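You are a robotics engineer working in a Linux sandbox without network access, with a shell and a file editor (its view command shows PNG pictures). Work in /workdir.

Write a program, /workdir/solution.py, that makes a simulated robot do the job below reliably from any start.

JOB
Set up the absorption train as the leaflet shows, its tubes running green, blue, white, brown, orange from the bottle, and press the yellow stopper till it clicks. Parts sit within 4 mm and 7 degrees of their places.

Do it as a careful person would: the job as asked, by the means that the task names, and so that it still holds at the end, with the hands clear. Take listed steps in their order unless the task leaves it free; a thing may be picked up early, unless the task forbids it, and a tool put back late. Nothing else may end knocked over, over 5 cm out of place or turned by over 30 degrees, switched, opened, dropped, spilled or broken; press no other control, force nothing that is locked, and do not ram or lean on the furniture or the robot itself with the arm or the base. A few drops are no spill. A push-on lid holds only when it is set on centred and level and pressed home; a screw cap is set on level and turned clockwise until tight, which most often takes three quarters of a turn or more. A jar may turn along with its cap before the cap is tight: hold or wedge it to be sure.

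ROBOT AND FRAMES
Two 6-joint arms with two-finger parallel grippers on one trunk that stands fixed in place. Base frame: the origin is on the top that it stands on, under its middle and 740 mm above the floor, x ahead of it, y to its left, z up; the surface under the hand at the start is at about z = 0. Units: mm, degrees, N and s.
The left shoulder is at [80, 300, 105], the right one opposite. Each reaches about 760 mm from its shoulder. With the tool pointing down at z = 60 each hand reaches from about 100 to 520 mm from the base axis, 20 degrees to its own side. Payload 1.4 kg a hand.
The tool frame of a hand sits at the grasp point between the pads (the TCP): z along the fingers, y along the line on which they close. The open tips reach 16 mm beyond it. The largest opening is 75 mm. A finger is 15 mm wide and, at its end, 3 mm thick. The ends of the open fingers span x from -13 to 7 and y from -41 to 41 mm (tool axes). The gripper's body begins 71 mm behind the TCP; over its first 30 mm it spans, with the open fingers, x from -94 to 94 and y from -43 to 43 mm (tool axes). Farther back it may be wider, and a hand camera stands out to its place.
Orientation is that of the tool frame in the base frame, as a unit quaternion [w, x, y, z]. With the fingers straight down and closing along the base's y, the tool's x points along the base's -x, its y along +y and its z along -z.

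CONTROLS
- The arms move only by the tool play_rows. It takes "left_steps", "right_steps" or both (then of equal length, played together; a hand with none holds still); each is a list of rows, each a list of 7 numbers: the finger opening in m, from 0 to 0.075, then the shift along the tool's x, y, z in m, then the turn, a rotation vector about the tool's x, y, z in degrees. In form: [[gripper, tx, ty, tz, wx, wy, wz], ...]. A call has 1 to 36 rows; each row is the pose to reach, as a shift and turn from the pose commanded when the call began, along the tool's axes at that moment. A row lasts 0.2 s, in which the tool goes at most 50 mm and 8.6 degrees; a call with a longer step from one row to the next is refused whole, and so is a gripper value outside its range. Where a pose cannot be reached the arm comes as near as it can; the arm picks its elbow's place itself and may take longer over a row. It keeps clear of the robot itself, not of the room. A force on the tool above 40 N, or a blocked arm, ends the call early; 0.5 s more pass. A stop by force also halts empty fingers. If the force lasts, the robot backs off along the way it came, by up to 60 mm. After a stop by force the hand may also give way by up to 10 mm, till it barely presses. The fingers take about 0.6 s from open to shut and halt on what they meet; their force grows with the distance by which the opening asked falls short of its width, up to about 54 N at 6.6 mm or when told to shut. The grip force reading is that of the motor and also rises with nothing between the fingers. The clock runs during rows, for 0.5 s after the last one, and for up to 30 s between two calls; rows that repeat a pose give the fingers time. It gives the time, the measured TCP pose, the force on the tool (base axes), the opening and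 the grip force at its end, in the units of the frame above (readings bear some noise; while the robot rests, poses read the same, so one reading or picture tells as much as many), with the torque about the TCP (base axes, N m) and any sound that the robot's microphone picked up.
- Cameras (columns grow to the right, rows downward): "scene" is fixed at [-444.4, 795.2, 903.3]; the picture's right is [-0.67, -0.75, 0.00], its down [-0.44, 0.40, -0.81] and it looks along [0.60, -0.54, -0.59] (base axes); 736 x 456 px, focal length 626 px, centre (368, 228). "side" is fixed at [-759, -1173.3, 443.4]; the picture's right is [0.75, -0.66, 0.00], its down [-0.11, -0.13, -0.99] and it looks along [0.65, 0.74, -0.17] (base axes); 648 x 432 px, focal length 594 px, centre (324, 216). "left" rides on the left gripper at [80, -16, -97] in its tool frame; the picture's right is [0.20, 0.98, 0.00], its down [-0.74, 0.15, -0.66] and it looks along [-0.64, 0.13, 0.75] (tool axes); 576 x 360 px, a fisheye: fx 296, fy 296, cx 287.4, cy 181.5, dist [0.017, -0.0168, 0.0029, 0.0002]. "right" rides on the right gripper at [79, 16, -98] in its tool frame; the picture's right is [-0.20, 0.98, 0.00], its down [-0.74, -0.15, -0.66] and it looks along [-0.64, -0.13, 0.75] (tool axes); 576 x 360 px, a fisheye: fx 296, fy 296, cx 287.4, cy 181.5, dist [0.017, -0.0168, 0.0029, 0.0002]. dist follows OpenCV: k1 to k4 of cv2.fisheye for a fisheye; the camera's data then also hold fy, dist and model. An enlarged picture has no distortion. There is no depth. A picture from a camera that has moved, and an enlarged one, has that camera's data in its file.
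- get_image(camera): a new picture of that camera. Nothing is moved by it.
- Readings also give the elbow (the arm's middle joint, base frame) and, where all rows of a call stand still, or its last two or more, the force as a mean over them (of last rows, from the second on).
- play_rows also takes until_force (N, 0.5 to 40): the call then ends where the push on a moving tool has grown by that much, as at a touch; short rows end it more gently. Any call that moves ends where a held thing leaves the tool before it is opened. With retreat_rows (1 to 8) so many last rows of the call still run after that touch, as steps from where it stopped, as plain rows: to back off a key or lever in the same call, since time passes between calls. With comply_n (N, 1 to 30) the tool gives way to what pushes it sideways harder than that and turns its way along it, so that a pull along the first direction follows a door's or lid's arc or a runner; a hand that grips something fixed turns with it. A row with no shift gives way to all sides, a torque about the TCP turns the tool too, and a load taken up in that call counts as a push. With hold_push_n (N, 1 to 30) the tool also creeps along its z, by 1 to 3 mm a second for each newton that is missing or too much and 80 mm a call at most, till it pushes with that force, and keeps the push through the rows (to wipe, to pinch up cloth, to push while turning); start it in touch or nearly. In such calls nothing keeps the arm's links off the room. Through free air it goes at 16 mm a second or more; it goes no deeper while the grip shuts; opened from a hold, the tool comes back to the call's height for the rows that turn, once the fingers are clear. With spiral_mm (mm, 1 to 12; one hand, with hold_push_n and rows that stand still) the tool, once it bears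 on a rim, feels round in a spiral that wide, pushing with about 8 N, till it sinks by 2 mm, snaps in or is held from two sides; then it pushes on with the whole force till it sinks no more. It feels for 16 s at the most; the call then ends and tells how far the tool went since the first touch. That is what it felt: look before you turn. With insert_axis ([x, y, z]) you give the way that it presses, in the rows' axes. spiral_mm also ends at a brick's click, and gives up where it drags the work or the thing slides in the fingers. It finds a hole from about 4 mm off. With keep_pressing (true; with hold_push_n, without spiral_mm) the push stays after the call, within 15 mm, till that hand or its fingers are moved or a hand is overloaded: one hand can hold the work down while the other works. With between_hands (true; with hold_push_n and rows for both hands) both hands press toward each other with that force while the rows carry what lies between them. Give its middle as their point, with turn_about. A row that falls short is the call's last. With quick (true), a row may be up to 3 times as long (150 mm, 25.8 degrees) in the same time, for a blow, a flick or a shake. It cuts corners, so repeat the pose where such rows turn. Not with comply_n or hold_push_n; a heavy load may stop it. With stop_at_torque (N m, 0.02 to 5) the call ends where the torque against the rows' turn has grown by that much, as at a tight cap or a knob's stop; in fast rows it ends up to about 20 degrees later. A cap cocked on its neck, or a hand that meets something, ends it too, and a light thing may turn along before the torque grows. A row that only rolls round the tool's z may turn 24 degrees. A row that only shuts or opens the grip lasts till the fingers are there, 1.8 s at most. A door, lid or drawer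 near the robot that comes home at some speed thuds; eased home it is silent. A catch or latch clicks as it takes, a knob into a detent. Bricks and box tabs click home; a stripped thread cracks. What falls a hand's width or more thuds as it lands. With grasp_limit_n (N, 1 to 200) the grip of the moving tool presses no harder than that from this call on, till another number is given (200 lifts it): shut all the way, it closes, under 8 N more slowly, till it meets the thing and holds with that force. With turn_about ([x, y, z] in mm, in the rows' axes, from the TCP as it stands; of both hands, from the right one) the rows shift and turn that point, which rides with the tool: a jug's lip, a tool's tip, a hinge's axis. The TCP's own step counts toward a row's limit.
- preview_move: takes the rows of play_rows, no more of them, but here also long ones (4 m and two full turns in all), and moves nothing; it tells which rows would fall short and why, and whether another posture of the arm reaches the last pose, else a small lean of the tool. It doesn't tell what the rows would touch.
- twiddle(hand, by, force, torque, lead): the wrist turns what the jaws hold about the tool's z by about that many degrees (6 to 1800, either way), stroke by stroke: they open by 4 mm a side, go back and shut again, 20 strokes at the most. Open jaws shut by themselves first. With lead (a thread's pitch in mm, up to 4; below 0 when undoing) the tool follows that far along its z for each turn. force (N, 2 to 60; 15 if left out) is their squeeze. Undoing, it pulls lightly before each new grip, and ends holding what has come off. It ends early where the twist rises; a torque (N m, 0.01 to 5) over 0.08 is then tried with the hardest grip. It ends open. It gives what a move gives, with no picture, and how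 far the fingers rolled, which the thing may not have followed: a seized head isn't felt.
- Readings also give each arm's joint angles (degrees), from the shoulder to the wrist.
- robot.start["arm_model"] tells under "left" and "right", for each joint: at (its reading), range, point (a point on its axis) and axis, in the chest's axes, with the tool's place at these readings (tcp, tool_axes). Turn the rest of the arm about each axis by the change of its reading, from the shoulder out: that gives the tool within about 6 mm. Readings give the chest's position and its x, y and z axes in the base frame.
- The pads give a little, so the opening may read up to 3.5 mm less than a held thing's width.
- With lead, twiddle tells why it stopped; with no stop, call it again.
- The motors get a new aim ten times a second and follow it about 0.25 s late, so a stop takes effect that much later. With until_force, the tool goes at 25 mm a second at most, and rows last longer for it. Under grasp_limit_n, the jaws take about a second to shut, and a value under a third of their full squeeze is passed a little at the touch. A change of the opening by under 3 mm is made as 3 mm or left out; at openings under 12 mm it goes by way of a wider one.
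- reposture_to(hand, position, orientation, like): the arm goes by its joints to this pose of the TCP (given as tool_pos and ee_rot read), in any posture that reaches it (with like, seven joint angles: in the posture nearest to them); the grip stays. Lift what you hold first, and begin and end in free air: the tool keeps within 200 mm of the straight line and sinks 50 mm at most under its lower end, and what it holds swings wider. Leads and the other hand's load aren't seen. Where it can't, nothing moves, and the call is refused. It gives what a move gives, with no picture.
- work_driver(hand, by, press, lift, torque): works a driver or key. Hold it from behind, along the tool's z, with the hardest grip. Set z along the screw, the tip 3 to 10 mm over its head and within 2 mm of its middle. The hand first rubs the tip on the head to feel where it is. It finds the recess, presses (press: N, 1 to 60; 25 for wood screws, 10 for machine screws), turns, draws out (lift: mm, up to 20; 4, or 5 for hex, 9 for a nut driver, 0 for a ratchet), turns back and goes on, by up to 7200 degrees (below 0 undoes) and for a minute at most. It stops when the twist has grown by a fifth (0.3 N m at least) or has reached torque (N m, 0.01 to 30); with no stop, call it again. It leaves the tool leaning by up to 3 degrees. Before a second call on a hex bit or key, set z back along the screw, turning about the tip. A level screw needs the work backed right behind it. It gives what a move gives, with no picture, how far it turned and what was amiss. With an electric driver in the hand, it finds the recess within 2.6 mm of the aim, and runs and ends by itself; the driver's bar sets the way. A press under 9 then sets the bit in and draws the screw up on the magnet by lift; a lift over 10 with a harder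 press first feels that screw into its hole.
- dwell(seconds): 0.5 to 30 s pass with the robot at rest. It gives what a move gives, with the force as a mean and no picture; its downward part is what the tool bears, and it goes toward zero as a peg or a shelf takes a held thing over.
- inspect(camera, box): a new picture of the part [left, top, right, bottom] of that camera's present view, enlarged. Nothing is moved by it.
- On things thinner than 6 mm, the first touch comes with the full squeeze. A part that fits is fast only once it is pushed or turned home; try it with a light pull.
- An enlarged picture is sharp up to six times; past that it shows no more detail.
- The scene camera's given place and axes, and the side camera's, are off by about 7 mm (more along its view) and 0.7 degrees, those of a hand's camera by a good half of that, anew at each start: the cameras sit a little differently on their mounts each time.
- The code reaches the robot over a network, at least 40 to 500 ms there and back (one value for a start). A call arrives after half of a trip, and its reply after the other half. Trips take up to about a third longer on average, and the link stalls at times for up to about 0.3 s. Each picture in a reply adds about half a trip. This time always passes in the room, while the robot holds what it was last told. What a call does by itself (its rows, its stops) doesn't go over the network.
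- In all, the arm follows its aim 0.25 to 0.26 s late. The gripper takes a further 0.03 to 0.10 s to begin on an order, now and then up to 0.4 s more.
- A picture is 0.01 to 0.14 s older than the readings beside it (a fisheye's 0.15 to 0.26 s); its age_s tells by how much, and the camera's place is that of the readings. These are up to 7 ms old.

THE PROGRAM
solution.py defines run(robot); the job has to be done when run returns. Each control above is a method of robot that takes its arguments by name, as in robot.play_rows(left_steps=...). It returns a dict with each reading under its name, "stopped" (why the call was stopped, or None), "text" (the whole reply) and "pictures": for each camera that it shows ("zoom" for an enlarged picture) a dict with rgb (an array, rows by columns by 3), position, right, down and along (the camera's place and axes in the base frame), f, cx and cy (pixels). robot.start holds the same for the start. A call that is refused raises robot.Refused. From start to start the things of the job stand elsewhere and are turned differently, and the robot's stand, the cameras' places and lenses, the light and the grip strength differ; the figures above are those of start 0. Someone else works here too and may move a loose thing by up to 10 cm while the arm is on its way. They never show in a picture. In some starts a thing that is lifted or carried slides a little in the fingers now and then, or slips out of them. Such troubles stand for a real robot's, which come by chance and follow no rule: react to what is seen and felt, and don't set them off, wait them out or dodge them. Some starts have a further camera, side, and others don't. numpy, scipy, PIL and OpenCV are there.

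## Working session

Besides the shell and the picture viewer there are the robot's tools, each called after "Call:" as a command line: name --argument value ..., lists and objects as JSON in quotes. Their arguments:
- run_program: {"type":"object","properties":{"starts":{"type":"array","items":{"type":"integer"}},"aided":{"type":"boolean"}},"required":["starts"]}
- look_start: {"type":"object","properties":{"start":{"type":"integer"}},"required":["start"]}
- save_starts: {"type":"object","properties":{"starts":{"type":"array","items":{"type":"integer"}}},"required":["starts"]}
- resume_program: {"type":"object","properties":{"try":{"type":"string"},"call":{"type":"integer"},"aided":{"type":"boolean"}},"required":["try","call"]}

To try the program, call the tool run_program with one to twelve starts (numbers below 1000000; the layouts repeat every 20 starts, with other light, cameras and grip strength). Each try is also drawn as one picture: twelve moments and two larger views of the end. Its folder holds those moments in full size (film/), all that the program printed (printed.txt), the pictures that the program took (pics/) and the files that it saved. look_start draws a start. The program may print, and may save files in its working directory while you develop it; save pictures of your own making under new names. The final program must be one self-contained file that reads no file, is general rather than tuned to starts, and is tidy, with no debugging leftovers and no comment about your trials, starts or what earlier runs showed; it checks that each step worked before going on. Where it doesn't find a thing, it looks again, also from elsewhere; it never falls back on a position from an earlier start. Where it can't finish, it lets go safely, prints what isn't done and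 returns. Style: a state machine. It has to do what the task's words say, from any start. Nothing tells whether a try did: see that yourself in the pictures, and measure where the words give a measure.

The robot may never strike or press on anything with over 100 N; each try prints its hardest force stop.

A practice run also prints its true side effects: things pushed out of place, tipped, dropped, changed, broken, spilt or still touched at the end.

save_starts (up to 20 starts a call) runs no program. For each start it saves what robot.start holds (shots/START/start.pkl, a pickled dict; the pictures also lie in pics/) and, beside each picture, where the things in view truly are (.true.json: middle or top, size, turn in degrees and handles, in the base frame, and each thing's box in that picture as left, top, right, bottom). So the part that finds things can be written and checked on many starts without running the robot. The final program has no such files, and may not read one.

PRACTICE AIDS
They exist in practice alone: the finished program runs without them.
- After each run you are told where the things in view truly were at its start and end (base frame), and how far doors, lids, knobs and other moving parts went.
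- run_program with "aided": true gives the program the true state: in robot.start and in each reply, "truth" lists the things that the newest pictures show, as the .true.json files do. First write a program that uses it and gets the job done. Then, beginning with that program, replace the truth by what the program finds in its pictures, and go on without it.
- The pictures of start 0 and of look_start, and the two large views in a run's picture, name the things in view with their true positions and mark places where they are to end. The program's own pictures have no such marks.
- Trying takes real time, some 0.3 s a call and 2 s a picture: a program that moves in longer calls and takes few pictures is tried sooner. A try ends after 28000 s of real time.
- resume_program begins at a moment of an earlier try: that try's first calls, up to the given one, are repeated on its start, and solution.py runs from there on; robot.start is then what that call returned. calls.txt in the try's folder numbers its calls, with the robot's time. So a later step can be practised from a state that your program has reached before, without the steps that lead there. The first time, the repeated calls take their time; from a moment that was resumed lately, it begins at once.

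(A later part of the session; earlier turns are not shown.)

```bash
cd /workdir && cat src/a_geometry.py src/b_shapes.py
```

```text
"""Set up the absorption train as the leaflet shows.

The arms' readings are some millimetres and degrees off, so all fine work is
done by sight.  Edge models of the kit are fitted to the hand cameras'
pictures, and one Kalman filter holds the places of all things together with
the errors of both arms.  A state machine takes the parts one by one:
look, grasp, carry, align, insert, release, check.

Units are mm, degrees and N.  Poses are 4 x 4 matrices.
"""
import contextlib
import enum
import functools
import itertools

import cv2
import numpy as np
from numpy.linalg import inv, norm
from scipy.linalg import block_diag
from scipy.spatial import ConvexHull, cKDTree
from scipy.spatial.transform import Rotation

RANDOM = np.random.default_rng(0)
UP = np.array([0.0, 0.0, 1.0])


# ----------------------------------------------------------------- geometry

def pose(rotation, position):
    matrix = np.eye(4)
    matrix[:3, :3] = Rotation.from_matrix(rotation).as_matrix()
    matrix[:3, 3] = position
    return matrix


def exp(steps):
    """Pose (or poses) from a shift and a rotation vector."""
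    steps = np.asarray(steps, float)
    matrix = np.zeros(steps.shape[:-1] + (4, 4))
    matrix[..., :3, :3] = Rotation.from_rotvec(steps[..., 3:], degrees=True).as_matrix()
    matrix[..., :3, 3] = steps[..., :3]
    matrix[..., 3, 3] = 1
    return matrix


def log(matrix):
    turned = Rotation.from_matrix(matrix[..., :3, :3]).as_rotvec(degrees=True)
    return np.concatenate([matrix[..., :3, 3], turned], axis=-1)


def shift(x=0.0, y=0.0, z=0.0):
    return exp([x, y, z, 0, 0, 0])


def turn(x=0.0, y=0.0, z=0.0):
    return exp([0, 0, 0, x, y, z])


def rotate(matrix, vectors):
    return vectors @ np.swapaxes(matrix[..., :3, :3], -1, -2)


def apply(matrix, points):
    return rotate(matrix, points) + matrix[..., None, :3, 3]


def unit(vectors):
    return vectors / (norm(vectors, axis=-1, keepdims=True) + 1e-9)


def angle(a, b):
    return np.degrees(np.arccos(np.clip(unit(a) @ unit(b), -1, 1)))


def heading(vector):
    return np.degrees(np.arctan2(vector[1], vector[0]))


def difference(a, b):
    """Shift and turn, in base axes, that take the pose a to the pose b."""
    return np.r_[b[:3, 3] - a[:3, 3], log(b @ inv(a))[3:]]


def displaced(matrix, step):
    """The pose moved by a shift and a turn in base axes."""
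    return pose(exp(step)[:3, :3] @ matrix[:3, :3], matrix[:3, 3] + step[:3])


def between(a, b, stride, swing, ease=0):
    """Poses on the straight way from a to b, without a; ease more of them make the ends gentle."""
    step = log(inv(a) @ b)
    count = int(max(norm(step[:3]) / stride, norm(step[3:]) / swing)) + 1
    done = (np.arange(1, count + ease + 1)[:, None] - np.arange(ease + 1)).clip(0, count)
    return a @ exp(done.mean(1, keepdims=True) / count * step)


def pointing(azimuth, tilt):
    """The tool leaning from straight down toward an azimuth, its fingers closing level."""
    return turn(z=azimuth) @ turn(y=180 - tilt)


# ------------------------------------------------------- models of the things

# What grows across an edge toward its inner side, as weights of red, green and blue.
ANY = (0.0, 0.0, 0.0)
LIGHT = (0.58, 0.58, 0.58)
DARK = (-0.58, -0.58, -0.58)
RED = (0.8, -0.5, -0.3)

ROUND = 32
PITCH = 50.0            # from slot to slot in the rack, and from plug to plug on a bridge
NECK = 19.0             # from the middle of a tube or the bottle to either socket
HEIGHT = 120.0          # of a tube and of the bottle
PLUG = 12.0             # how far a plug goes into a socket
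RACK_FLOOR, RACK_TOP = 17.0, 81.0
RACK_LEDGE = 34.0       # height of the lower guide plate over the floor of the rack
TRAY_FLOOR, STAND_TOP, CUP_TOP = 4.0, 53.5, 17.0
STAND_SLOTS = [shift(46.0 * i, 0, TRAY_FLOOR) for i in range(-2, 3)]
BRIDGE_CUPS = [(58, -85), (58, -25), (-58, -85), (-58, -25), (-58, 35)]
GUARD_CUP, FUNNEL_CUP, STOPPER_CUP = (50, 95), (-50, 95), (58, 35)


def circle(radius, z, x=0.0, y=0.0):
    around = np.arange(ROUND) * 2 * np.pi / ROUND
    return np.c_[x + radius * np.cos(around), y + radius * np.sin(around), np.full(ROUND, z)]


def rectangle(length, width, z, x=0.0, y=0.0):
    corners = np.array([(-1, -1, 0), (1, -1, 0), (1, 1, 0), (-1, 1, 0)])
    return corners * (length / 2, width / 2, 0) + (x, y, z)


class Piece:
    """A convex solid.  With a cue its outline is an edge to look for, except between seam points."""

    def __init__(self, points, cue=None, seams=None, hides=True):
        self.points = np.asarray(points, float)
        self.cue, self.hides = cue, hides
        self.seams = np.zeros(len(self.points), int) if seams is None else seams
        self.centre = (self.points.max(0) + self.points.min(0)) / 2
        self.radius = norm(self.points - self.centre, axis=1).max()
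        self.planes = np.unique(ConvexHull(self.points).equations.round(3), axis=0)

    def outline(self, eye):
        """The outline seen from the eye, counter-clockwise, as starts and ends of segments."""
        along = unit(self.centre - eye)
        right = unit(np.cross(along, (0.013, 0.021, 1)))
        seen = (self.points - eye) @ np.c_[right, np.cross(right, along), along]
        if seen[:, 2].min() < 5:
            return np.zeros((0, 3)), np.zeros((0, 3))
        first = cv2.convexHull(np.float32(1000 * seen[:, :2] / seen[:, 2:]), returnPoints=False)[:, 0]
        second = np.roll(first, -1)
        real = (self.seams[first] == 0) | (self.seams[first] != self.seams[second])
        return self.points[first[real]], self.points[second[real]]

    def blocks(self, eye, points):
        """For each point, whether the piece lies between it and the eye."""
        height = self.planes[:, :3] @ eye + self.planes[:, 3] + 0.1
        rate = (points - eye) @ self.planes[:, :3].T
        crossing = -height / np.where(np.abs(rate) < 1e-9, 1e-9, rate)
        enters = np.where(rate < 0, crossing, 0).max(1)
        leaves = np.where(rate >= 0, crossing, 1).min(1)
        return enters < np.minimum(leaves, 0.997)


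def lathe(profile, cue=None, x=0.0, y=0.0, place=np.eye(4), seams=(), hides=True):
    """A convex turned solid from (height, radius) pairs; seams are rings that show no edge."""
    points = np.vstack([circle(radius, z, x, y) for z, radius in profile])
    marks = np.repeat([i + 1 if i in seams else 0 for i in range(len(profile))], ROUND)
    return Piece(apply(place, points), cue, marks, hides)


def block(length, width, low, high, cue=None, x=0.0, y=0.0, corner=0.0, bevel=0.0, hides=True):
    """A box with rounded upright corners and bevelled top and bottom."""
    layers = [(low, bevel), (low + 0.3 * bevel, 0.3 * bevel), (low + bevel, 0),
              (high - bevel, 0), (high - 0.3 * bevel, 0.3 * bevel), (high, bevel)]
    points = [circle(corner - inset, z, cx, cy)[::2] for z, inset in layers
              for cx, cy, _ in rectangle(length - 2 * corner, width - 2 * corner, 0, x, y)]
    points = np.unique(np.vstack(points).round(3), axis=0)
    return Piece(points[ConvexHull(points).vertices], cue, hides=hides)


def cover(pieces, gap):
    """Points that cover the surfaces of the pieces, about a gap apart."""
    found = []
    for piece in pieces:
        for corners in piece.points[ConvexHull(piece.points).simplices]:
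            n = int(1.5 * norm(corners - np.roll(corners, 1, 0), axis=1).max() / gap) + 1
            i, j = np.triu_indices(n + 1)
            found.append(np.c_[i, j - i, n - j] / n @ corners)
    found = np.vstack(found)
    found = found[np.argsort(-norm(found - found.mean(0), axis=1))]
    return found[np.unique(np.floor(found / gap) @ (1, 1e3, 1e6), return_index=True)[1]]


class Shape:
    """Convex pieces, and closed level lines (with their cues) that show from above."""

    def __init__(self, pieces, lines=()):
        self.pieces, self.lines = list(pieces), list(lines)

    def __add__(self, other):
        return Shape(self.pieces + other.pieces, self.lines + other.lines)

    def edges(self, eye, spacing):
        """Rows of point, direction and cue along the edges, an angle of spacing (rad) apart."""
        runs = [(*piece.outline(eye), piece.cue) for piece in self.pieces if piece.cue]
        runs += [(line, np.roll(line, -1, 0), cue) for line, cue in self.lines if eye[2] > line[0, 2] + 8]
        rows = [np.zeros((0, 9))]
        for start, end, cue in runs:
            reach = np.r_[0, np.cumsum(norm(unit(end - eye) - unit(start - eye), axis=1))]
            marks = np.arange(spacing / 2, reach[-1], spacing)
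            i = np.searchsorted(reach, marks) - 1
            share = (marks - reach[i]) / (reach[i + 1] - reach[i])
            step = end[i] - start[i]
            rows.append(np.c_[start[i] + share[:, None] * step, unit(step), np.tile(cue, (len(i), 1))])
        return np.vstack(rows)

    def skin(self):
        return cover(self.pieces, 5)


def socket(top, y=0.0):
    return Shape([lathe([(top - 14, 10.5), (top, 10.5)], ANY, y=y, seams=[1])],
                 [(circle(10.5, top, y=y), LIGHT), (circle(8.3, top, y=y), DARK)])


def plug(cue, x=0.0):
    return Shape([lathe([(0, 5.45), (3, 6.65), (PLUG, 6.65)], cue, x, seams=[2]),
                  lathe([(PLUG, 9.45), (21.15, 9.45), (22, 8.6)], cue, x)])


def tube_shape():
    limbs = [lathe([(27, 8), (106, 8)], ANY, y=y, seams=[0, 1]) for y in (-NECK, NECK)]
    bend = Piece([point for a in range(0, 181, 30)
                  for point in apply(shift(z=27) @ turn(x=-a), circle(8, 0, y=NECK)[::4])])
    return Shape(limbs + [bend]) + socket(HEIGHT, -NECK) + socket(HEIGHT, NECK)


def bottle_shape():
    body = block(40.3, 62.4, 0, 86.5, ANY, corner=5.3, bevel=3.3, hides=False)
    filling = block(34, 56, 2.5, 18.6, LIGHT, corner=4, bevel=3)
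    necks = [lathe([(92, 8.6), (106, 8.6)], ANY, y=y, seams=[0, 1], hides=False) for y in (-NECK, NECK)]
    return Shape([body, filling] + necks) + socket(HEIGHT, -NECK) + socket(HEIGHT, NECK)


def bridge_shape():
    sleeve = lathe([(-15, 6.45), (15, 6.45)], RED, place=shift(z=44.1) @ turn(y=90))
    legs = [Piece(np.vstack([circle(4, 34, x), circle(4, 40, x), circle(4, 48, 0.7 * x)]))
            for x in (-PITCH / 2, PITCH / 2)]
    legs += [lathe([(22, 4), (34, 4)], ANY, x, seams=[0, 1]) for x in (-PITCH / 2, PITCH / 2)]
    return Shape([sleeve] + legs) + plug(RED, -PITCH / 2) + plug(RED, PITCH / 2)


def funnel_shape():
    bulb = lathe([(40, 4), (62, 17), (78.7, 17), (88, 10.7)], ANY, seams=[0, 3])
    cock = lathe([(-13.3, 4.1), (13.3, 4.1)], ANY, place=shift(z=33) @ turn(y=90))
    return Shape([bulb, cock, lathe([(22, 4), (40, 4)])]) + plug(DARK) + socket(104)


def guard_shape():
    return Shape([lathe([(22, 5.6), (30, 8.8), (70, 8.8), (76, 4.1)], ANY, seams=[0]),
                  lathe([(76, 3.4), (88, 3.4)], ANY, seams=[0])]) + plug(DARK)


def stopper_shape():
    return Shape([lathe([(22, 8), (30.2, 8), (31, 7.2)], ANY, seams=[0])]) + plug(ANY)


def rack_shape():
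    holes = [rectangle(41.2, 63.4, RACK_TOP, -2.5 * PITCH)]
    holes += [rectangle(17, 55, RACK_TOP, (i - 1.5) * PITCH) for i in range(5)]
    return Shape([block(315.8, 79.8, RACK_FLOOR, RACK_TOP), block(324, 100, 0, 15, DARK, corner=2, bevel=1.5)],
                 [(hole, DARK) for hole in holes] + [(rectangle(315.8, 79.8, RACK_TOP), LIGHT)])


def stand_shape():
    holes = [(rectangle(18.3, 56.5, STAND_TOP, slot[0, 3]), ANY) for slot in STAND_SLOTS]
    return Shape([block(225, 80, TRAY_FLOOR, STAND_TOP),
                  block(250.4, 260.6, 0, 9, DARK, y=-50, corner=12, bevel=2, hides=False)],
                 holes + [(rectangle(225.4, 80.4, STAND_TOP), ANY)])


def tray_shape():
    spots = [(x + side * PITCH / 2, y) for x, y in BRIDGE_CUPS for side in (-1, 1)]
    spots += [GUARD_CUP, FUNNEL_CUP, STOPPER_CUP]
    cups = [lathe([(TRAY_FLOOR, 11), (CUP_TOP, 11)], DARK, x, y, seams=[1]) for x, y in spots]
    return Shape(cups + [block(250, 260, 0, 9, DARK, corner=12, bevel=2, hides=False)])


TUBE, BOTTLE, BRIDGE = tube_shape(), bottle_shape(), bridge_shape()
FUNNEL, GUARD, STOPPER = funnel_shape(), guard_shape(), stopper_shape()
RACK, STAND, TRAY = rack_shape(), stand_shape(), tray_shape()
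SOFT = (TUBE, BRIDGE)   # these are gripped by their rubber, and look a few per cent thinner while held

# A finger as (x, thickness, z) in tool axes, from its tip back.
FINGER = [[(6, 2.8, 15), (-6.1, 2.8, 15), (6.1, 6.3, -5), (-23, 6.3, -5)],
          [(6.1, 6.3, -5), (-23, 6.3, -5), (9, 24, -62), (-62, 10, -62)]]
HAND_BODY = [block(70, 96, -95, -71, x=-10), lathe([(-200, 33), (-92, 33)]), block(80, 70, -215, -135, x=-45)]


class Fingers(Shape):
    """A hand at a given opening.  The fingertips' edges tie its camera to the tool."""

    def __init__(self, opening):
        self.half = opening / 2
        super().__init__(Piece([(x, side * (self.half + y), z) for x, thick, z in part for y in (0, thick)])
                         for part in FINGER for side in (-1, 1))

    def edges(self, eye, spacing):
        corners = np.array([(6.1, 6.3, -5), (6, 2.8, 15), (6, 0, 15), (-6.1, 0, 15), (-31.7, 0.7, -15)])
        rows = []
        for side in (-1, 1):
            line = (corners + (0, self.half, 0)) * (1, side, 1)
            for start, end, count in zip(line, line[1:], (12, 3, 6, 16)):
                points = start + (np.arange(count)[:, None] + 0.5) / count * (end - start)
                rows.append(np.c_[points, np.tile(np.r_[side * unit(end - start), DARK], (count, 1))])
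        return np.vstack(rows)


FINGER_SKIN, BODY_SKIN = cover(Fingers(0).pieces[1::2], 5), cover(HAND_BODY, 14)
CAMERA_SKIN = cover([lathe([(-22, 14), (3, 14)])], 7)
TRUNK_SKIN = cover([lathe([(0, 50), (500, 35)])] + [lathe([(0, 50), (110, 50)], x=60, y=y) for y in (-300, 300)], 10)
```

```bash
cd /workdir && cat src/c_vision.py src/d_arm.py src/e_world.py
```

```text
# ------------------------------------------------------------------- vision

class Shot:
    """A picture with its camera, and the fitting of edge models to it."""

    def __init__(self, picture):
        self.rgb, self.focal = picture["rgb"], picture["f"]
        self.middle = np.array([picture["cx"], picture["cy"]]) - 0.5
        self.bend = picture["dist"] if picture.get("model") == "fisheye" else None
        self.place = pose(np.c_[picture["right"], picture["down"], picture["along"]], picture["position"])
        self.size = np.array(self.rgb.shape[1::-1])
        image = np.float32(self.rgb)
        self.image = image / (cv2.GaussianBlur(image.mean(2), (0, 0), 10)[..., None] + 30)
        self.sharp = cv2.GaussianBlur(self.image, (0, 0), 0.9)
        grain = np.median(norm(self.sharp[:, 1:] - self.sharp[:, :-1], axis=2))
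        self.faint = max(0.008, 1.3 * grain)
        self.slopes = {}

    def pixels(self, points):
        if self.bend is None:
            return points[..., :2] / np.maximum(points[..., 2:], 1) * self.focal + self.middle
        aside = np.hypot(points[..., :1], points[..., 1:2]) + 1e-6
        off_axis = np.minimum(np.arctan2(aside, points[..., 2:]), 1.5)
        square = off_axis * off_axis
        k1, k2, k3, k4 = map(float, self.bend)
        bent = off_axis * (1 + square * (k1 + square * (k2 + square * (k3 + square * k4))))
        return points[..., :2] * (bent * self.focal / aside) + self.middle

    def inside(self, pixels, margin=3):
        x, y = pixels[..., 0], pixels[..., 1]
        return (x > margin) & (y > margin) & (x < self.size[0] - 1 - margin) & (y < self.size[1] - 1 - margin)

    def project(self, view, edges):
        """Pixels of the edge points and their inward normals, for one view or many."""
        points = apply(view, edges[:, :3])
        pixels = self.pixels(points)
        along = unit(self.pixels(points + 0.3 * rotate(view, edges[:, 3:6])) - pixels)
        return pixels, along[..., ::-1] * (1, -1)

    @staticmethod
    def response(change, cues):
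        """How much a change of colour looks like the expected edge."""
        signed = np.einsum("...c,...c->...", change, cues)
        return np.where(cues.any(-1), signed, np.sqrt(np.einsum("...c,...c->...", change, change)))

    def score(self, views, edges, blur):
        """For each view, how well the edges lie on the picture's at this blur (0 to 1)."""
        if blur not in self.slopes:
            soft = cv2.GaussianBlur(self.image, (0, 0), blur)
            self.slopes[blur] = np.stack(np.gradient(soft, axis=(1, 0)), axis=2) * np.float32(blur ** 0.8)
        cues, scores = np.float32(edges[:, 6:]), []
        for part in np.array_split(views, len(views) * len(edges) // 100000 + 1):
            pixels, normals = self.project(part, edges)
            seen = self.inside(pixels)
            x, y = np.moveaxis(np.int32(pixels * seen[..., None] + 0.5), -1, 0)
            slope, normals = self.slopes[blur][y, x], np.float32(normals)
            across = slope[..., 0, :] * normals[..., :1] + slope[..., 1, :] * normals[..., 1:]
            along = slope[..., 0, :] * normals[..., 1:] - slope[..., 1, :] * normals[..., :1]
            clear = np.maximum(self.response(across, cues) - 1.5 * np.abs(self.response(along, cues)), 0)
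            scores.append((seen * clear / (clear + 2.5 * self.faint)).mean(1))
        return np.concatenate(scores)

    def edges_near(self, pixels, normals, cues, reach):
        """Offsets along each normal to the few strongest edges, and how clear these are (0 to 1)."""
        offsets = np.arange(-reach - 1, reach + 1.01, 0.5)
        grid = np.float32(pixels[:, None] + offsets[:, None] * normals[:, None])
        aside = np.float32(normals[:, None, ::-1] * (1, -1))
        profile = np.mean([cv2.remap(self.sharp, grid + np.float32(k) * aside, None, cv2.INTER_LINEAR,
                                     borderMode=cv2.BORDER_REPLICATE) for k in (-2, -1, 0, 1, 2)], axis=0)
        slope = self.response(profile[:, 2:] - profile[:, :-2], cues[:, None])
        before, here, after = slope[:, :-2], slope[:, 1:-1], slope[:, 2:]
        peaks = np.where((here >= before) & (here > after), np.maximum(here, 0), 0)
        fine = np.clip(0.25 * (before - after) / np.minimum(before - 2 * here + after, -1e-9), -0.25, 0.25)
        best = np.arange(len(pixels))[:, None], np.argsort(-peaks)[:, :2 + int(reach / 6)]
        clearness = np.clip(peaks[best] / self.faint - 0.7, 0, 1) * self.inside(pixels)[:, None]
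        return (offsets[2:-2] + fine)[best], clearness

    def sensitivity(self, views, step, edges):
        """How far each edge point moves along its normal with each part of the step."""
        pixels, normals = self.project(views(step), edges)
        moved = self.pixels(apply(views(step + 0.01 * np.eye(len(step))), edges[:, :3]))
        return pixels, normals, ((moved - pixels) * normals).sum(-1).T / 0.01

    def search(self, views, doubt, edges):
        """The likeliest few steps within the covariance doubt; views turns steps into the model's views."""
        edges = edges[::len(edges) // 110 + 1]
        _, _, slopes = self.sensitivity(views, np.zeros(len(doubt)), edges)
        grip = slopes.T @ slopes / len(edges)
        spreads = np.sqrt(np.abs(np.linalg.eigvals(grip @ doubt)))
        blurs = [blur for blur in (6.0, 3.0) if spreads.max() > 2.2 * blur] + [1.5]
        count = int(np.clip(60 * np.prod(1 + spreads / blurs[0]), 500, 50000))
        steps = 1.2 * RANDOM.normal(size=(count, len(doubt))) @ np.linalg.cholesky(doubt).T
        weight = inv(doubt)

        def merit(tried, blur):
            return self.score(views(tried), edges, blur) - 0.002 * ((tried @ weight) * tried).sum(1)

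        keep = 60 if count > 10000 else 14
        steps = steps[np.argsort(-merit(steps, blurs[0]))[:keep]]
        for blur in blurs:
            for stride in (0.8, 0.5, 0.3):
                spread = np.linalg.cholesky(inv(weight + grip / blur ** 2)) * stride
                tried = steps[:, None] + RANDOM.normal(size=(len(steps), 30, len(doubt))) @ spread.T
                tried[:, 0] = steps
                merits = merit(np.vstack(tried), blur).reshape(len(steps), -1)
                steps = tried[np.arange(len(steps)), merits.argmax(1)]
            steps = steps[np.argsort(-merits.max(1))[:max(8, len(steps) // 2)]]
        distinct = []
        for step in steps:
            if all((step - other) @ grip @ (step - other) > 4 for other in distinct):
                distinct.append(step)
        return distinct[:3]

    def agree(self, views, weight, step, edges, reach, starts):
        """The best of several robust fits, begun round the step, to the edges within reach (px)."""
        pixels, normals, slopes = self.sensitivity(views, step, edges)
        offsets, clearness = self.edges_near(pixels, normals, edges[:, 6:], reach)
        spread = np.linalg.cholesky(inv(weight + slopes.T @ slopes / len(edges) / (0.17 * reach) ** 2))
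        changes = RANDOM.normal(size=(starts, len(step))) @ spread.T * (np.arange(starts) > 0)[:, None]
        for width in np.geomspace(0.3 * reach, 0.7, 8):
            misses = offsets - (changes @ slopes.T)[..., None]
            trusts = clearness / (1 + (misses / width) ** 2) ** 2
            trusts *= 2 * (trusts == trusts.max(-1, keepdims=True))
            information = slopes.T * trusts.sum(-1)[:, None] @ slopes + weight
            pulls = (trusts * offsets).sum(-1) @ slopes - weight @ step
            changes = np.linalg.solve(information, pulls[..., None])[..., 0]
        steps, found = step + changes, (clearness * np.exp(-misses ** 2)).max(-1)
        best = np.argmax(found.sum(1) - 0.5 * ((steps @ weight) * steps).sum(1))
        return steps[best], inv(information[best]), found[best].mean(), found[best].sum()

    def polish(self, views, doubt, step, edges_at):
        """Fit closely.  Gives the step, its covariance, and the share and number of edge points found."""
        for reach, starts in ((self.focal ** 0.7 / 9, 40), (4, 8), (2.5, 1)):
            edges = edges_at(views(step))
            if len(edges) < 12:
                return step, doubt, 0.0, 0
            step, *quality = self.agree(views, inv(doubt), step, edges, reach, starts)
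        return step, *quality

    def colours(self, points):
        """The colours at those of the points (camera axes) that are in the picture."""
        pixels = self.pixels(points)
        x, y = np.int32(pixels[self.inside(pixels)] + 0.5).T
        return self.rgb[y, x]


# --------------------------------------------------------------------- arms

JOINTS = [0, 1, 3, 4, 5, 6]
STIFFNESS = np.array([80, 80, 80, 10, 10, 10])      # N m per radian that a joint is held back
WIDE_OPEN = 75.0
BULGES = np.array([(80, 0, -97), (0, 0, -85), (0, 0, 0)])       # camera, body and fingers, in the tool's frame
BERTHS = np.array([72, 100, 90])                                # how far these keep from the arm's own upper arm


class Chain:
    """Kinematics of one arm, for many postures at once."""

    def __init__(self, start, side):
        model = start["arm_model"][side]
        chest = pose(np.transpose(start["chest axes"]), start["chest position"])
        self.zero = np.array(model["at"])[JOINTS]
        self.limits = np.array(model["range"])[JOINTS]
        self.points = apply(chest, np.array(model["point"])[JOINTS])
        self.axes = unit(rotate(chest, np.array(model["axis"])[JOINTS]))
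        self.tool = chest @ pose(np.transpose(model["tool_axes"]), model["tcp"])
        self.foot = self.points[0] * (1, 1, 0)

    def forward(self, angles):
        """Tool poses, and the points and axes of the joints."""
        link, points, axes = np.tile(np.eye(4), (len(angles), 1, 1)), [], []
        for point, axis, turned in zip(self.points, self.axes, (angles - self.zero).T):
            points.append(link[:, :3, :3] @ point + link[:, :3, 3])
            axes.append(link[:, :3, :3] @ axis)
            joint = exp(np.outer(turned, np.r_[0, 0, 0, axis]))
            joint[:, :3, 3] = point - joint[:, :3, :3] @ point
            link = link @ joint
        return link @ self.tool, np.stack(points, 1), np.stack(axes, 1)

    def solve(self, goals):
        """Joint angles for the poses, and how many degrees they keep from the limits (below 0: out of reach)."""
        wrist = goals[:, :3, 3] - 165 * goals[:, :3, 2]
        outward = heading((goals[:, :3, 3] + 3 * wrist - 4 * self.foot).T)
        roll = (outward - heading(goals[:, :3, 1].T) + 270) % 360 - 180
        sense = self.axes[0, 2]
        angles = np.tile([0.0, 20, 70, 55, 90, 0], (len(goals), 1))
        angles[:, 0], angles[:, 5] = sense * outward, sense * np.clip(roll, -110, 110)
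        for _ in range(22):
            tools, points, axes = self.forward(angles)
            turned = Rotation.from_matrix(goals[:, :3, :3] @ tools[:, :3, :3].swapaxes(1, 2)).as_rotvec()
            error = np.c_[goals[:, :3, 3] - tools[:, :3, 3], 200 * turned]
            if np.abs(error).max() < 0.05:
                break
            slopes = np.concatenate([np.cross(axes, tools[:, None, :3, 3] - points), 200 * axes], axis=2)
            step = np.linalg.solve(slopes @ slopes.swapaxes(1, 2) + 30 * np.eye(6), slopes @ error[..., None])[..., 0]
            angles += np.degrees(step / np.maximum(1, np.abs(step).max(1, keepdims=True) / 0.35))
        return angles, np.where(norm(error, axis=1) < 1, self.room(angles), -30)

    def room(self, angles):
        """About how many degrees the arm keeps from its joints' limits, from full stretch and from itself."""
        tools, points, _ = self.forward(angles)
        spots, upper = apply(tools, BULGES) - points[:, 1:2], unit(points[:, 2:3] - points[:, 1:2])
        gaps = norm(spots - (spots * upper).sum(-1, keepdims=True).clip(0, 260) * upper, axis=2) - BERTHS
        slack = norm(points[:, [1, 3]] - points[:, 2:3], axis=2).sum(1) - norm(points[:, 3] - points[:, 1], axis=1) - 6
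        return np.c_[angles - self.limits[:, 0], self.limits[:, 1] - angles, gaps / 2, slack / 2].min(1)

    def bearing(self, angles, force):
        """The joint angles to command for a tool that is held up at these angles to bear down with the force."""
        tools, points, axes = self.forward(angles)
        torques = np.cross(axes, tools[:, None, :3, 3] - points)[..., 2] * -force / 1000
        return angles + np.degrees(torques / STIFFNESS)

    def loads(self, angles):
        """Rough torques (N m) of the arm's own weight about its joints."""
        tools, points, axes = self.forward(angles)
        ends = np.concatenate([points[:, 1:], (tools[:, :3, 3] - 50 * tools[:, :3, 2])[:, None]], axis=1)
        middles, torques = (points + ends) / 2, np.zeros(angles.shape)
        for link, mass in enumerate((0, 1.3, 1.0, 0.4, 0.35, 0.6)):
            levers = middles[:, link, None] - points[:, :link + 1]
            torques[:, :link + 1] += (np.cross(levers, (0, 0, -0.0098 * mass)) * axes[:, :link + 1]).sum(-1)
        return torques


class Arm:
    """An arm's readings, and the errors that lie between them and the truth."""

    BASE, OFFSET, SAG, MOUNT, REST = slice(0, 6), slice(6, 12), slice(12, 18), slice(18, 24), slice(24, 30)
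    DOUBT = np.r_[6, 6, 6, 0.3, 0.3, 0.3, 1.5, 1.5, 1.5, 2.5, 2.5, 2.5, 0, 0.2, 0.2, 0.8, 0.8, 0,
                  4, 4, 4, 0.25, 0.25, 0.25, 0.8, 0.8, 0.8, 0.3, 0.3, 0.3]
    parent = None

    def __init__(self, start, side):
        self.name, self.chain = side, Chain(start, side)
        self.errors = np.zeros(len(self.DOUBT))
        self.take(start)
        self.fisheye = Shot(start["pictures"][side])
        self.lens, self.command = inv(self.read) @ self.fisheye.place, self.read
        self.opening, self.seen_at, self.lead = WIDE_OPEN, self.angles, np.zeros(6)

    def take(self, reply):
        w, x, y, z = reply[self.name + "_ee_rot"]
        self.read = pose(Rotation.from_quat([x, y, z, w]).as_matrix(), reply[self.name + "_tool_pos"])
        self.angles = np.array(reply[self.name + "_joint angles"])[JOINTS]
        self.width = reply[self.name + "_width"]
        self.force = np.array(reply[self.name + "_ft_force"])

    def learn_lead(self):
        """Note by how much the command has to lead the tool in free air."""
        self.lead = self.lead + 0.65 * (difference(self.read, self.command) - self.lead)

    def truth(self, reads, angles):
        """Where the tool truly is at these readings."""
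        bent = angles + self.errors[self.OFFSET] + self.errors[self.SAG] * self.chain.loads(angles)
        correction = self.chain.forward(bent)[0] @ inv(self.chain.forward(angles)[0])
        return exp(self.errors[self.BASE]) @ correction @ reads @ exp(self.errors[self.REST])

    def readings_for(self, goals):
        """The readings that put the tool truly at the goals, and the room left in the joints."""
        reads = inv(self.place() @ inv(self.read)) @ goals
        for _ in range(2):
            angles, room = self.chain.solve(reads)
            reads = reads @ inv(self.truth(reads, angles)) @ goals
        return reads, room

    def place(self):
        return self.truth(self.read[None], self.angles[None])[0]

    def eye(self):
        """The camera in the tool's frame."""
        return displaced(self.lens, self.errors[self.MOUNT])

    def nudge(self, step):
        self.errors = self.errors + step

    def hull(self, opening):
        """Points on the hand's surface, in the tool's frame."""
        finger = FINGER_SKIN + (0, opening / 2, 0)
        return np.vstack([finger, finger * (1, -1, 1), BODY_SKIN, apply(self.eye(), CAMERA_SKIN)])


# -------------------------------------------------------------- world model

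PICTURE_DOUBT = np.array([0.12, 0.12, 0.35, 0.2, 0.2, 0.1])     # of one fit, in camera axes
FOUND = 0.42                                                    # share of a model's edges that must show
SLIDE = np.array([8, 0, 8, 0, 8, 0])                            # what a part may do between the pads, in tool axes


class Thing:
    """Something with a shape, posed in the frame of its parent: a holder, a hand or the table (None)."""

    def __init__(self, name, shape, parent, local):
        self.name, self.shape, self.parent, self.local = name, shape, parent, local

    def place(self):
        return self.local if self.parent is None else self.parent.place() @ self.local

    def skin(self):
        return apply(self.place(), self.shape.skin)

    def nudge(self, step):
        self.local = self.local @ exp(step)

    def lineage(self):
        return [self] + (self.parent.lineage() if isinstance(self.parent, Thing) else [self.parent] * bool(self.parent))


class World:
    """The arms and the things, with one covariance over all their errors."""

    def __init__(self, arms):
        self.arms, self.things, self.slots = arms, [], {}
        self.doubt = np.zeros((0, 0))
        self.unknown_below = 135.0
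        for arm in arms:
            arm.fingers = Thing("fingers", None, arm, np.eye(4))
            self.reset(arm, arm.DOUBT)
            self.reset(arm.fingers, np.zeros(6))

    def reset(self, owner, sigmas):
        """Forget what is known of the owner's errors, down to these standard deviations."""
        if owner not in self.slots:
            self.slots[owner] = np.arange(len(sigmas)) + len(self.doubt)
            self.doubt = np.pad(self.doubt, (0, len(sigmas)))
        slots = self.slots[owner]
        self.doubt[slots], self.doubt[:, slots] = 0, 0
        self.loosen(owner, sigmas)

    def loosen(self, owner, sigmas, pivot=0.0):
        """Allow for a further change; a thing turns about the height pivot on its axis."""
        spread = np.diag(np.array(sigmas, float))
        spread[0, 4], spread[1, 3] = -np.radians(sigmas[4]) * pivot, np.radians(sigmas[3]) * pivot
        self.doubt[np.ix_(self.slots[owner], self.slots[owner])] += spread @ spread.T

    def put(self, thing, parent, local, sigmas, pivot=0.0):
        thing.parent, thing.local = parent, local
        if thing not in self.things:
            self.things.append(thing)
        self.reset(thing, np.zeros(6))
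        self.loosen(thing, sigmas, pivot)
        return thing

    def arm_moved(self, arm):
        """The unexplained rest of an arm's error fades as its posture changes."""
        kept = np.exp(-max(norm(arm.angles - arm.seen_at), 0.5) / 30)
        slots = self.slots[arm][arm.REST]
        arm.errors[arm.REST] *= kept
        self.doubt[slots] *= kept
        self.doubt[:, slots] *= kept
        self.doubt[slots, slots] += (1 - kept ** 2) * arm.DOUBT[arm.REST] ** 2
        arm.seen_at = arm.angles

    @staticmethod
    def view(arm, thing):
        """The thing in the frame of the arm's camera."""
        if thing.parent is arm:
            return inv(arm.eye()) @ thing.local
        return inv(arm.place() @ arm.eye()) @ thing.place()

    def screens(self, arm, thing):
        """Every piece that may hide the thing from the arm's camera, each with its pose there."""
        solids = [(self.view(arm, other), other.shape.pieces) for other in self.things if other is not thing]
        solids.append((inv(arm.eye()), Fingers(arm.width + 1).pieces + HAND_BODY[:1]))
        return [(view, [piece for piece in pieces if piece.hides]) for view, pieces in solids]

    @staticmethod
    def unhidden(points, screens):
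        """Which of the points (camera axes) have no piece before them."""
        shown, rays = np.ones(len(points), bool), unit(points)
        for view, pieces in screens:
            back = inv(view)
            local = apply(back, points)
            for piece in pieces:
                centre = view[:3, :3] @ piece.centre + view[:3, 3]
                near = shown & (centre @ centre - (rays @ centre) ** 2 < piece.radius ** 2)
                if near.any():
                    shown[near] = ~piece.blocks(back[:3, 3], local[near])
        return shown

    def edges(self, shot, thing, view, screens, anywhere=False):
        """The edge points of the thing, and of what it holds if asked anywhere, that show in this view."""
        members = [other for other in self.things if other.parent is thing] if anywhere else []
        parts = [(np.eye(4), thing.shape)] + [(other.local, other.shape) for other in members]
        rows = []
        for local, shape in parts:
            found = shape.edges(inv(view @ local)[:3, 3], 5 / shot.focal)
            rows.append(np.c_[apply(local, found[:, :3]), rotate(local, found[:, 3:6]), found[:, 6:]])
        rows = np.vstack(rows)
        if screens is not None:
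            rows = rows[shot.inside(shot.pixels(apply(view, rows[:, :3])))]
        own = [(view @ local, [piece for piece in shape.pieces if piece.hides]) for local, shape in parts]
        return rows[self.unhidden(apply(view, rows[:, :3]), own + (screens or []))]

    def dependence(self, arm, thing):
        """The errors on which the camera's view of the thing depends, and how much it does on each."""
        view, owners, slopes = self.view(arm, thing), list(dict.fromkeys([arm] + thing.lineage())), []
        for owner in owners:
            for step in 0.01 * np.eye(len(self.slots[owner])):
                owner.nudge(step)
                slopes.append(log(inv(view) @ self.view(arm, thing)) / 0.01)
                owner.nudge(-step)
        return np.concatenate([self.slots[owner] for owner in owners]), np.transpose(slopes)

    def fit(self, arm, shot, thing, doubt, screens, anywhere):
        """The step that lays the thing on the picture, its covariance, and the share and number of edges found."""
        view, wider = self.view(arm, thing), block_diag(doubt, 1)
        pinched = thing.parent is arm and thing.shape in SOFT
        squash = inv(thing.local) @ np.diag([0, -0.02, 0, 0]) @ thing.local * pinched

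        def views(steps):
            return view @ exp(steps[..., :6]) @ (np.eye(4) + (1.5 + steps[..., 6, None, None]) * squash)

        def edges_at(tried):
            return self.edges(shot, thing, tried, screens, anywhere)

        edges = self.edges(shot, thing, view, None if anywhere else screens, anywhere)
        fits = [shot.polish(views, wider, step, edges_at) for step in shot.search(views, wider, edges)]
        step, left, share, count = max(fits, key=lambda fit: fit[2] * fit[3] - 0.5 * fit[0] @ inv(wider) @ fit[0])
        likely = count >= 14 and step[:6] @ inv(doubt) @ step[:6] < 60
        return step[:6], left[:6, :6], share * likely, count * likely

    def locate(self, arm, shot, thing, anywhere=False, least=FOUND):
        """Fit the thing to the picture and take that in.  Gives the share of its edges that showed, or 0."""
        view, (slots, slopes) = self.view(arm, thing), self.dependence(arm, thing)
        screens = self.screens(arm, thing)[-1 if anywhere else 0:] if thing in self.things else []
        edges = self.edges(shot, thing, view, None if anywhere else screens, anywhere)
        if len(edges) < 12:
            return 0.0
        centre = shift(*apply(view, edges[:, :3]).mean(0))
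        scale = np.r_[np.full(3, centre[2, 3] / 140), 1, 1, 1]
        bias = log(inv(view) @ centre @ exp(np.diag(PICTURE_DOUBT * scale)) @ inv(centre) @ view)
        doubt = slopes @ self.doubt[np.ix_(slots, slots)] @ slopes.T + bias.T @ bias
        step, left, share, count = self.fit(arm, shot, thing, doubt, screens, anywhere)
        if thing.parent is arm and thing in self.things and share < 0.8:
            slide = log(inv(thing.local) @ exp(0.01 * np.diag(SLIDE)) @ thing.local) / 0.01
            slid = self.fit(arm, shot, thing, doubt + slide.T @ slide, screens, anywhere)
            if slid[2] > max(share + 0.06, least) and slid[3] > count:
                (step, left, share, count), doubt = slid, doubt + slide.T @ slide
                self.doubt[np.ix_(self.slots[thing], self.slots[thing])] += slide.T @ slide
        if share < least:
            return 0.0
        gain = self.doubt[:, slots] @ slopes.T @ inv(doubt)
        self.doubt = self.doubt - gain @ (doubt - left) @ gain.T
        expected = view @ exp(slopes @ gain[slots] @ step)
        for _ in range(2):
            for owner, own in self.slots.items():
                owner.nudge(gain[own] @ step)
            step = log(inv(self.view(arm, thing)) @ expected)
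        return share
```

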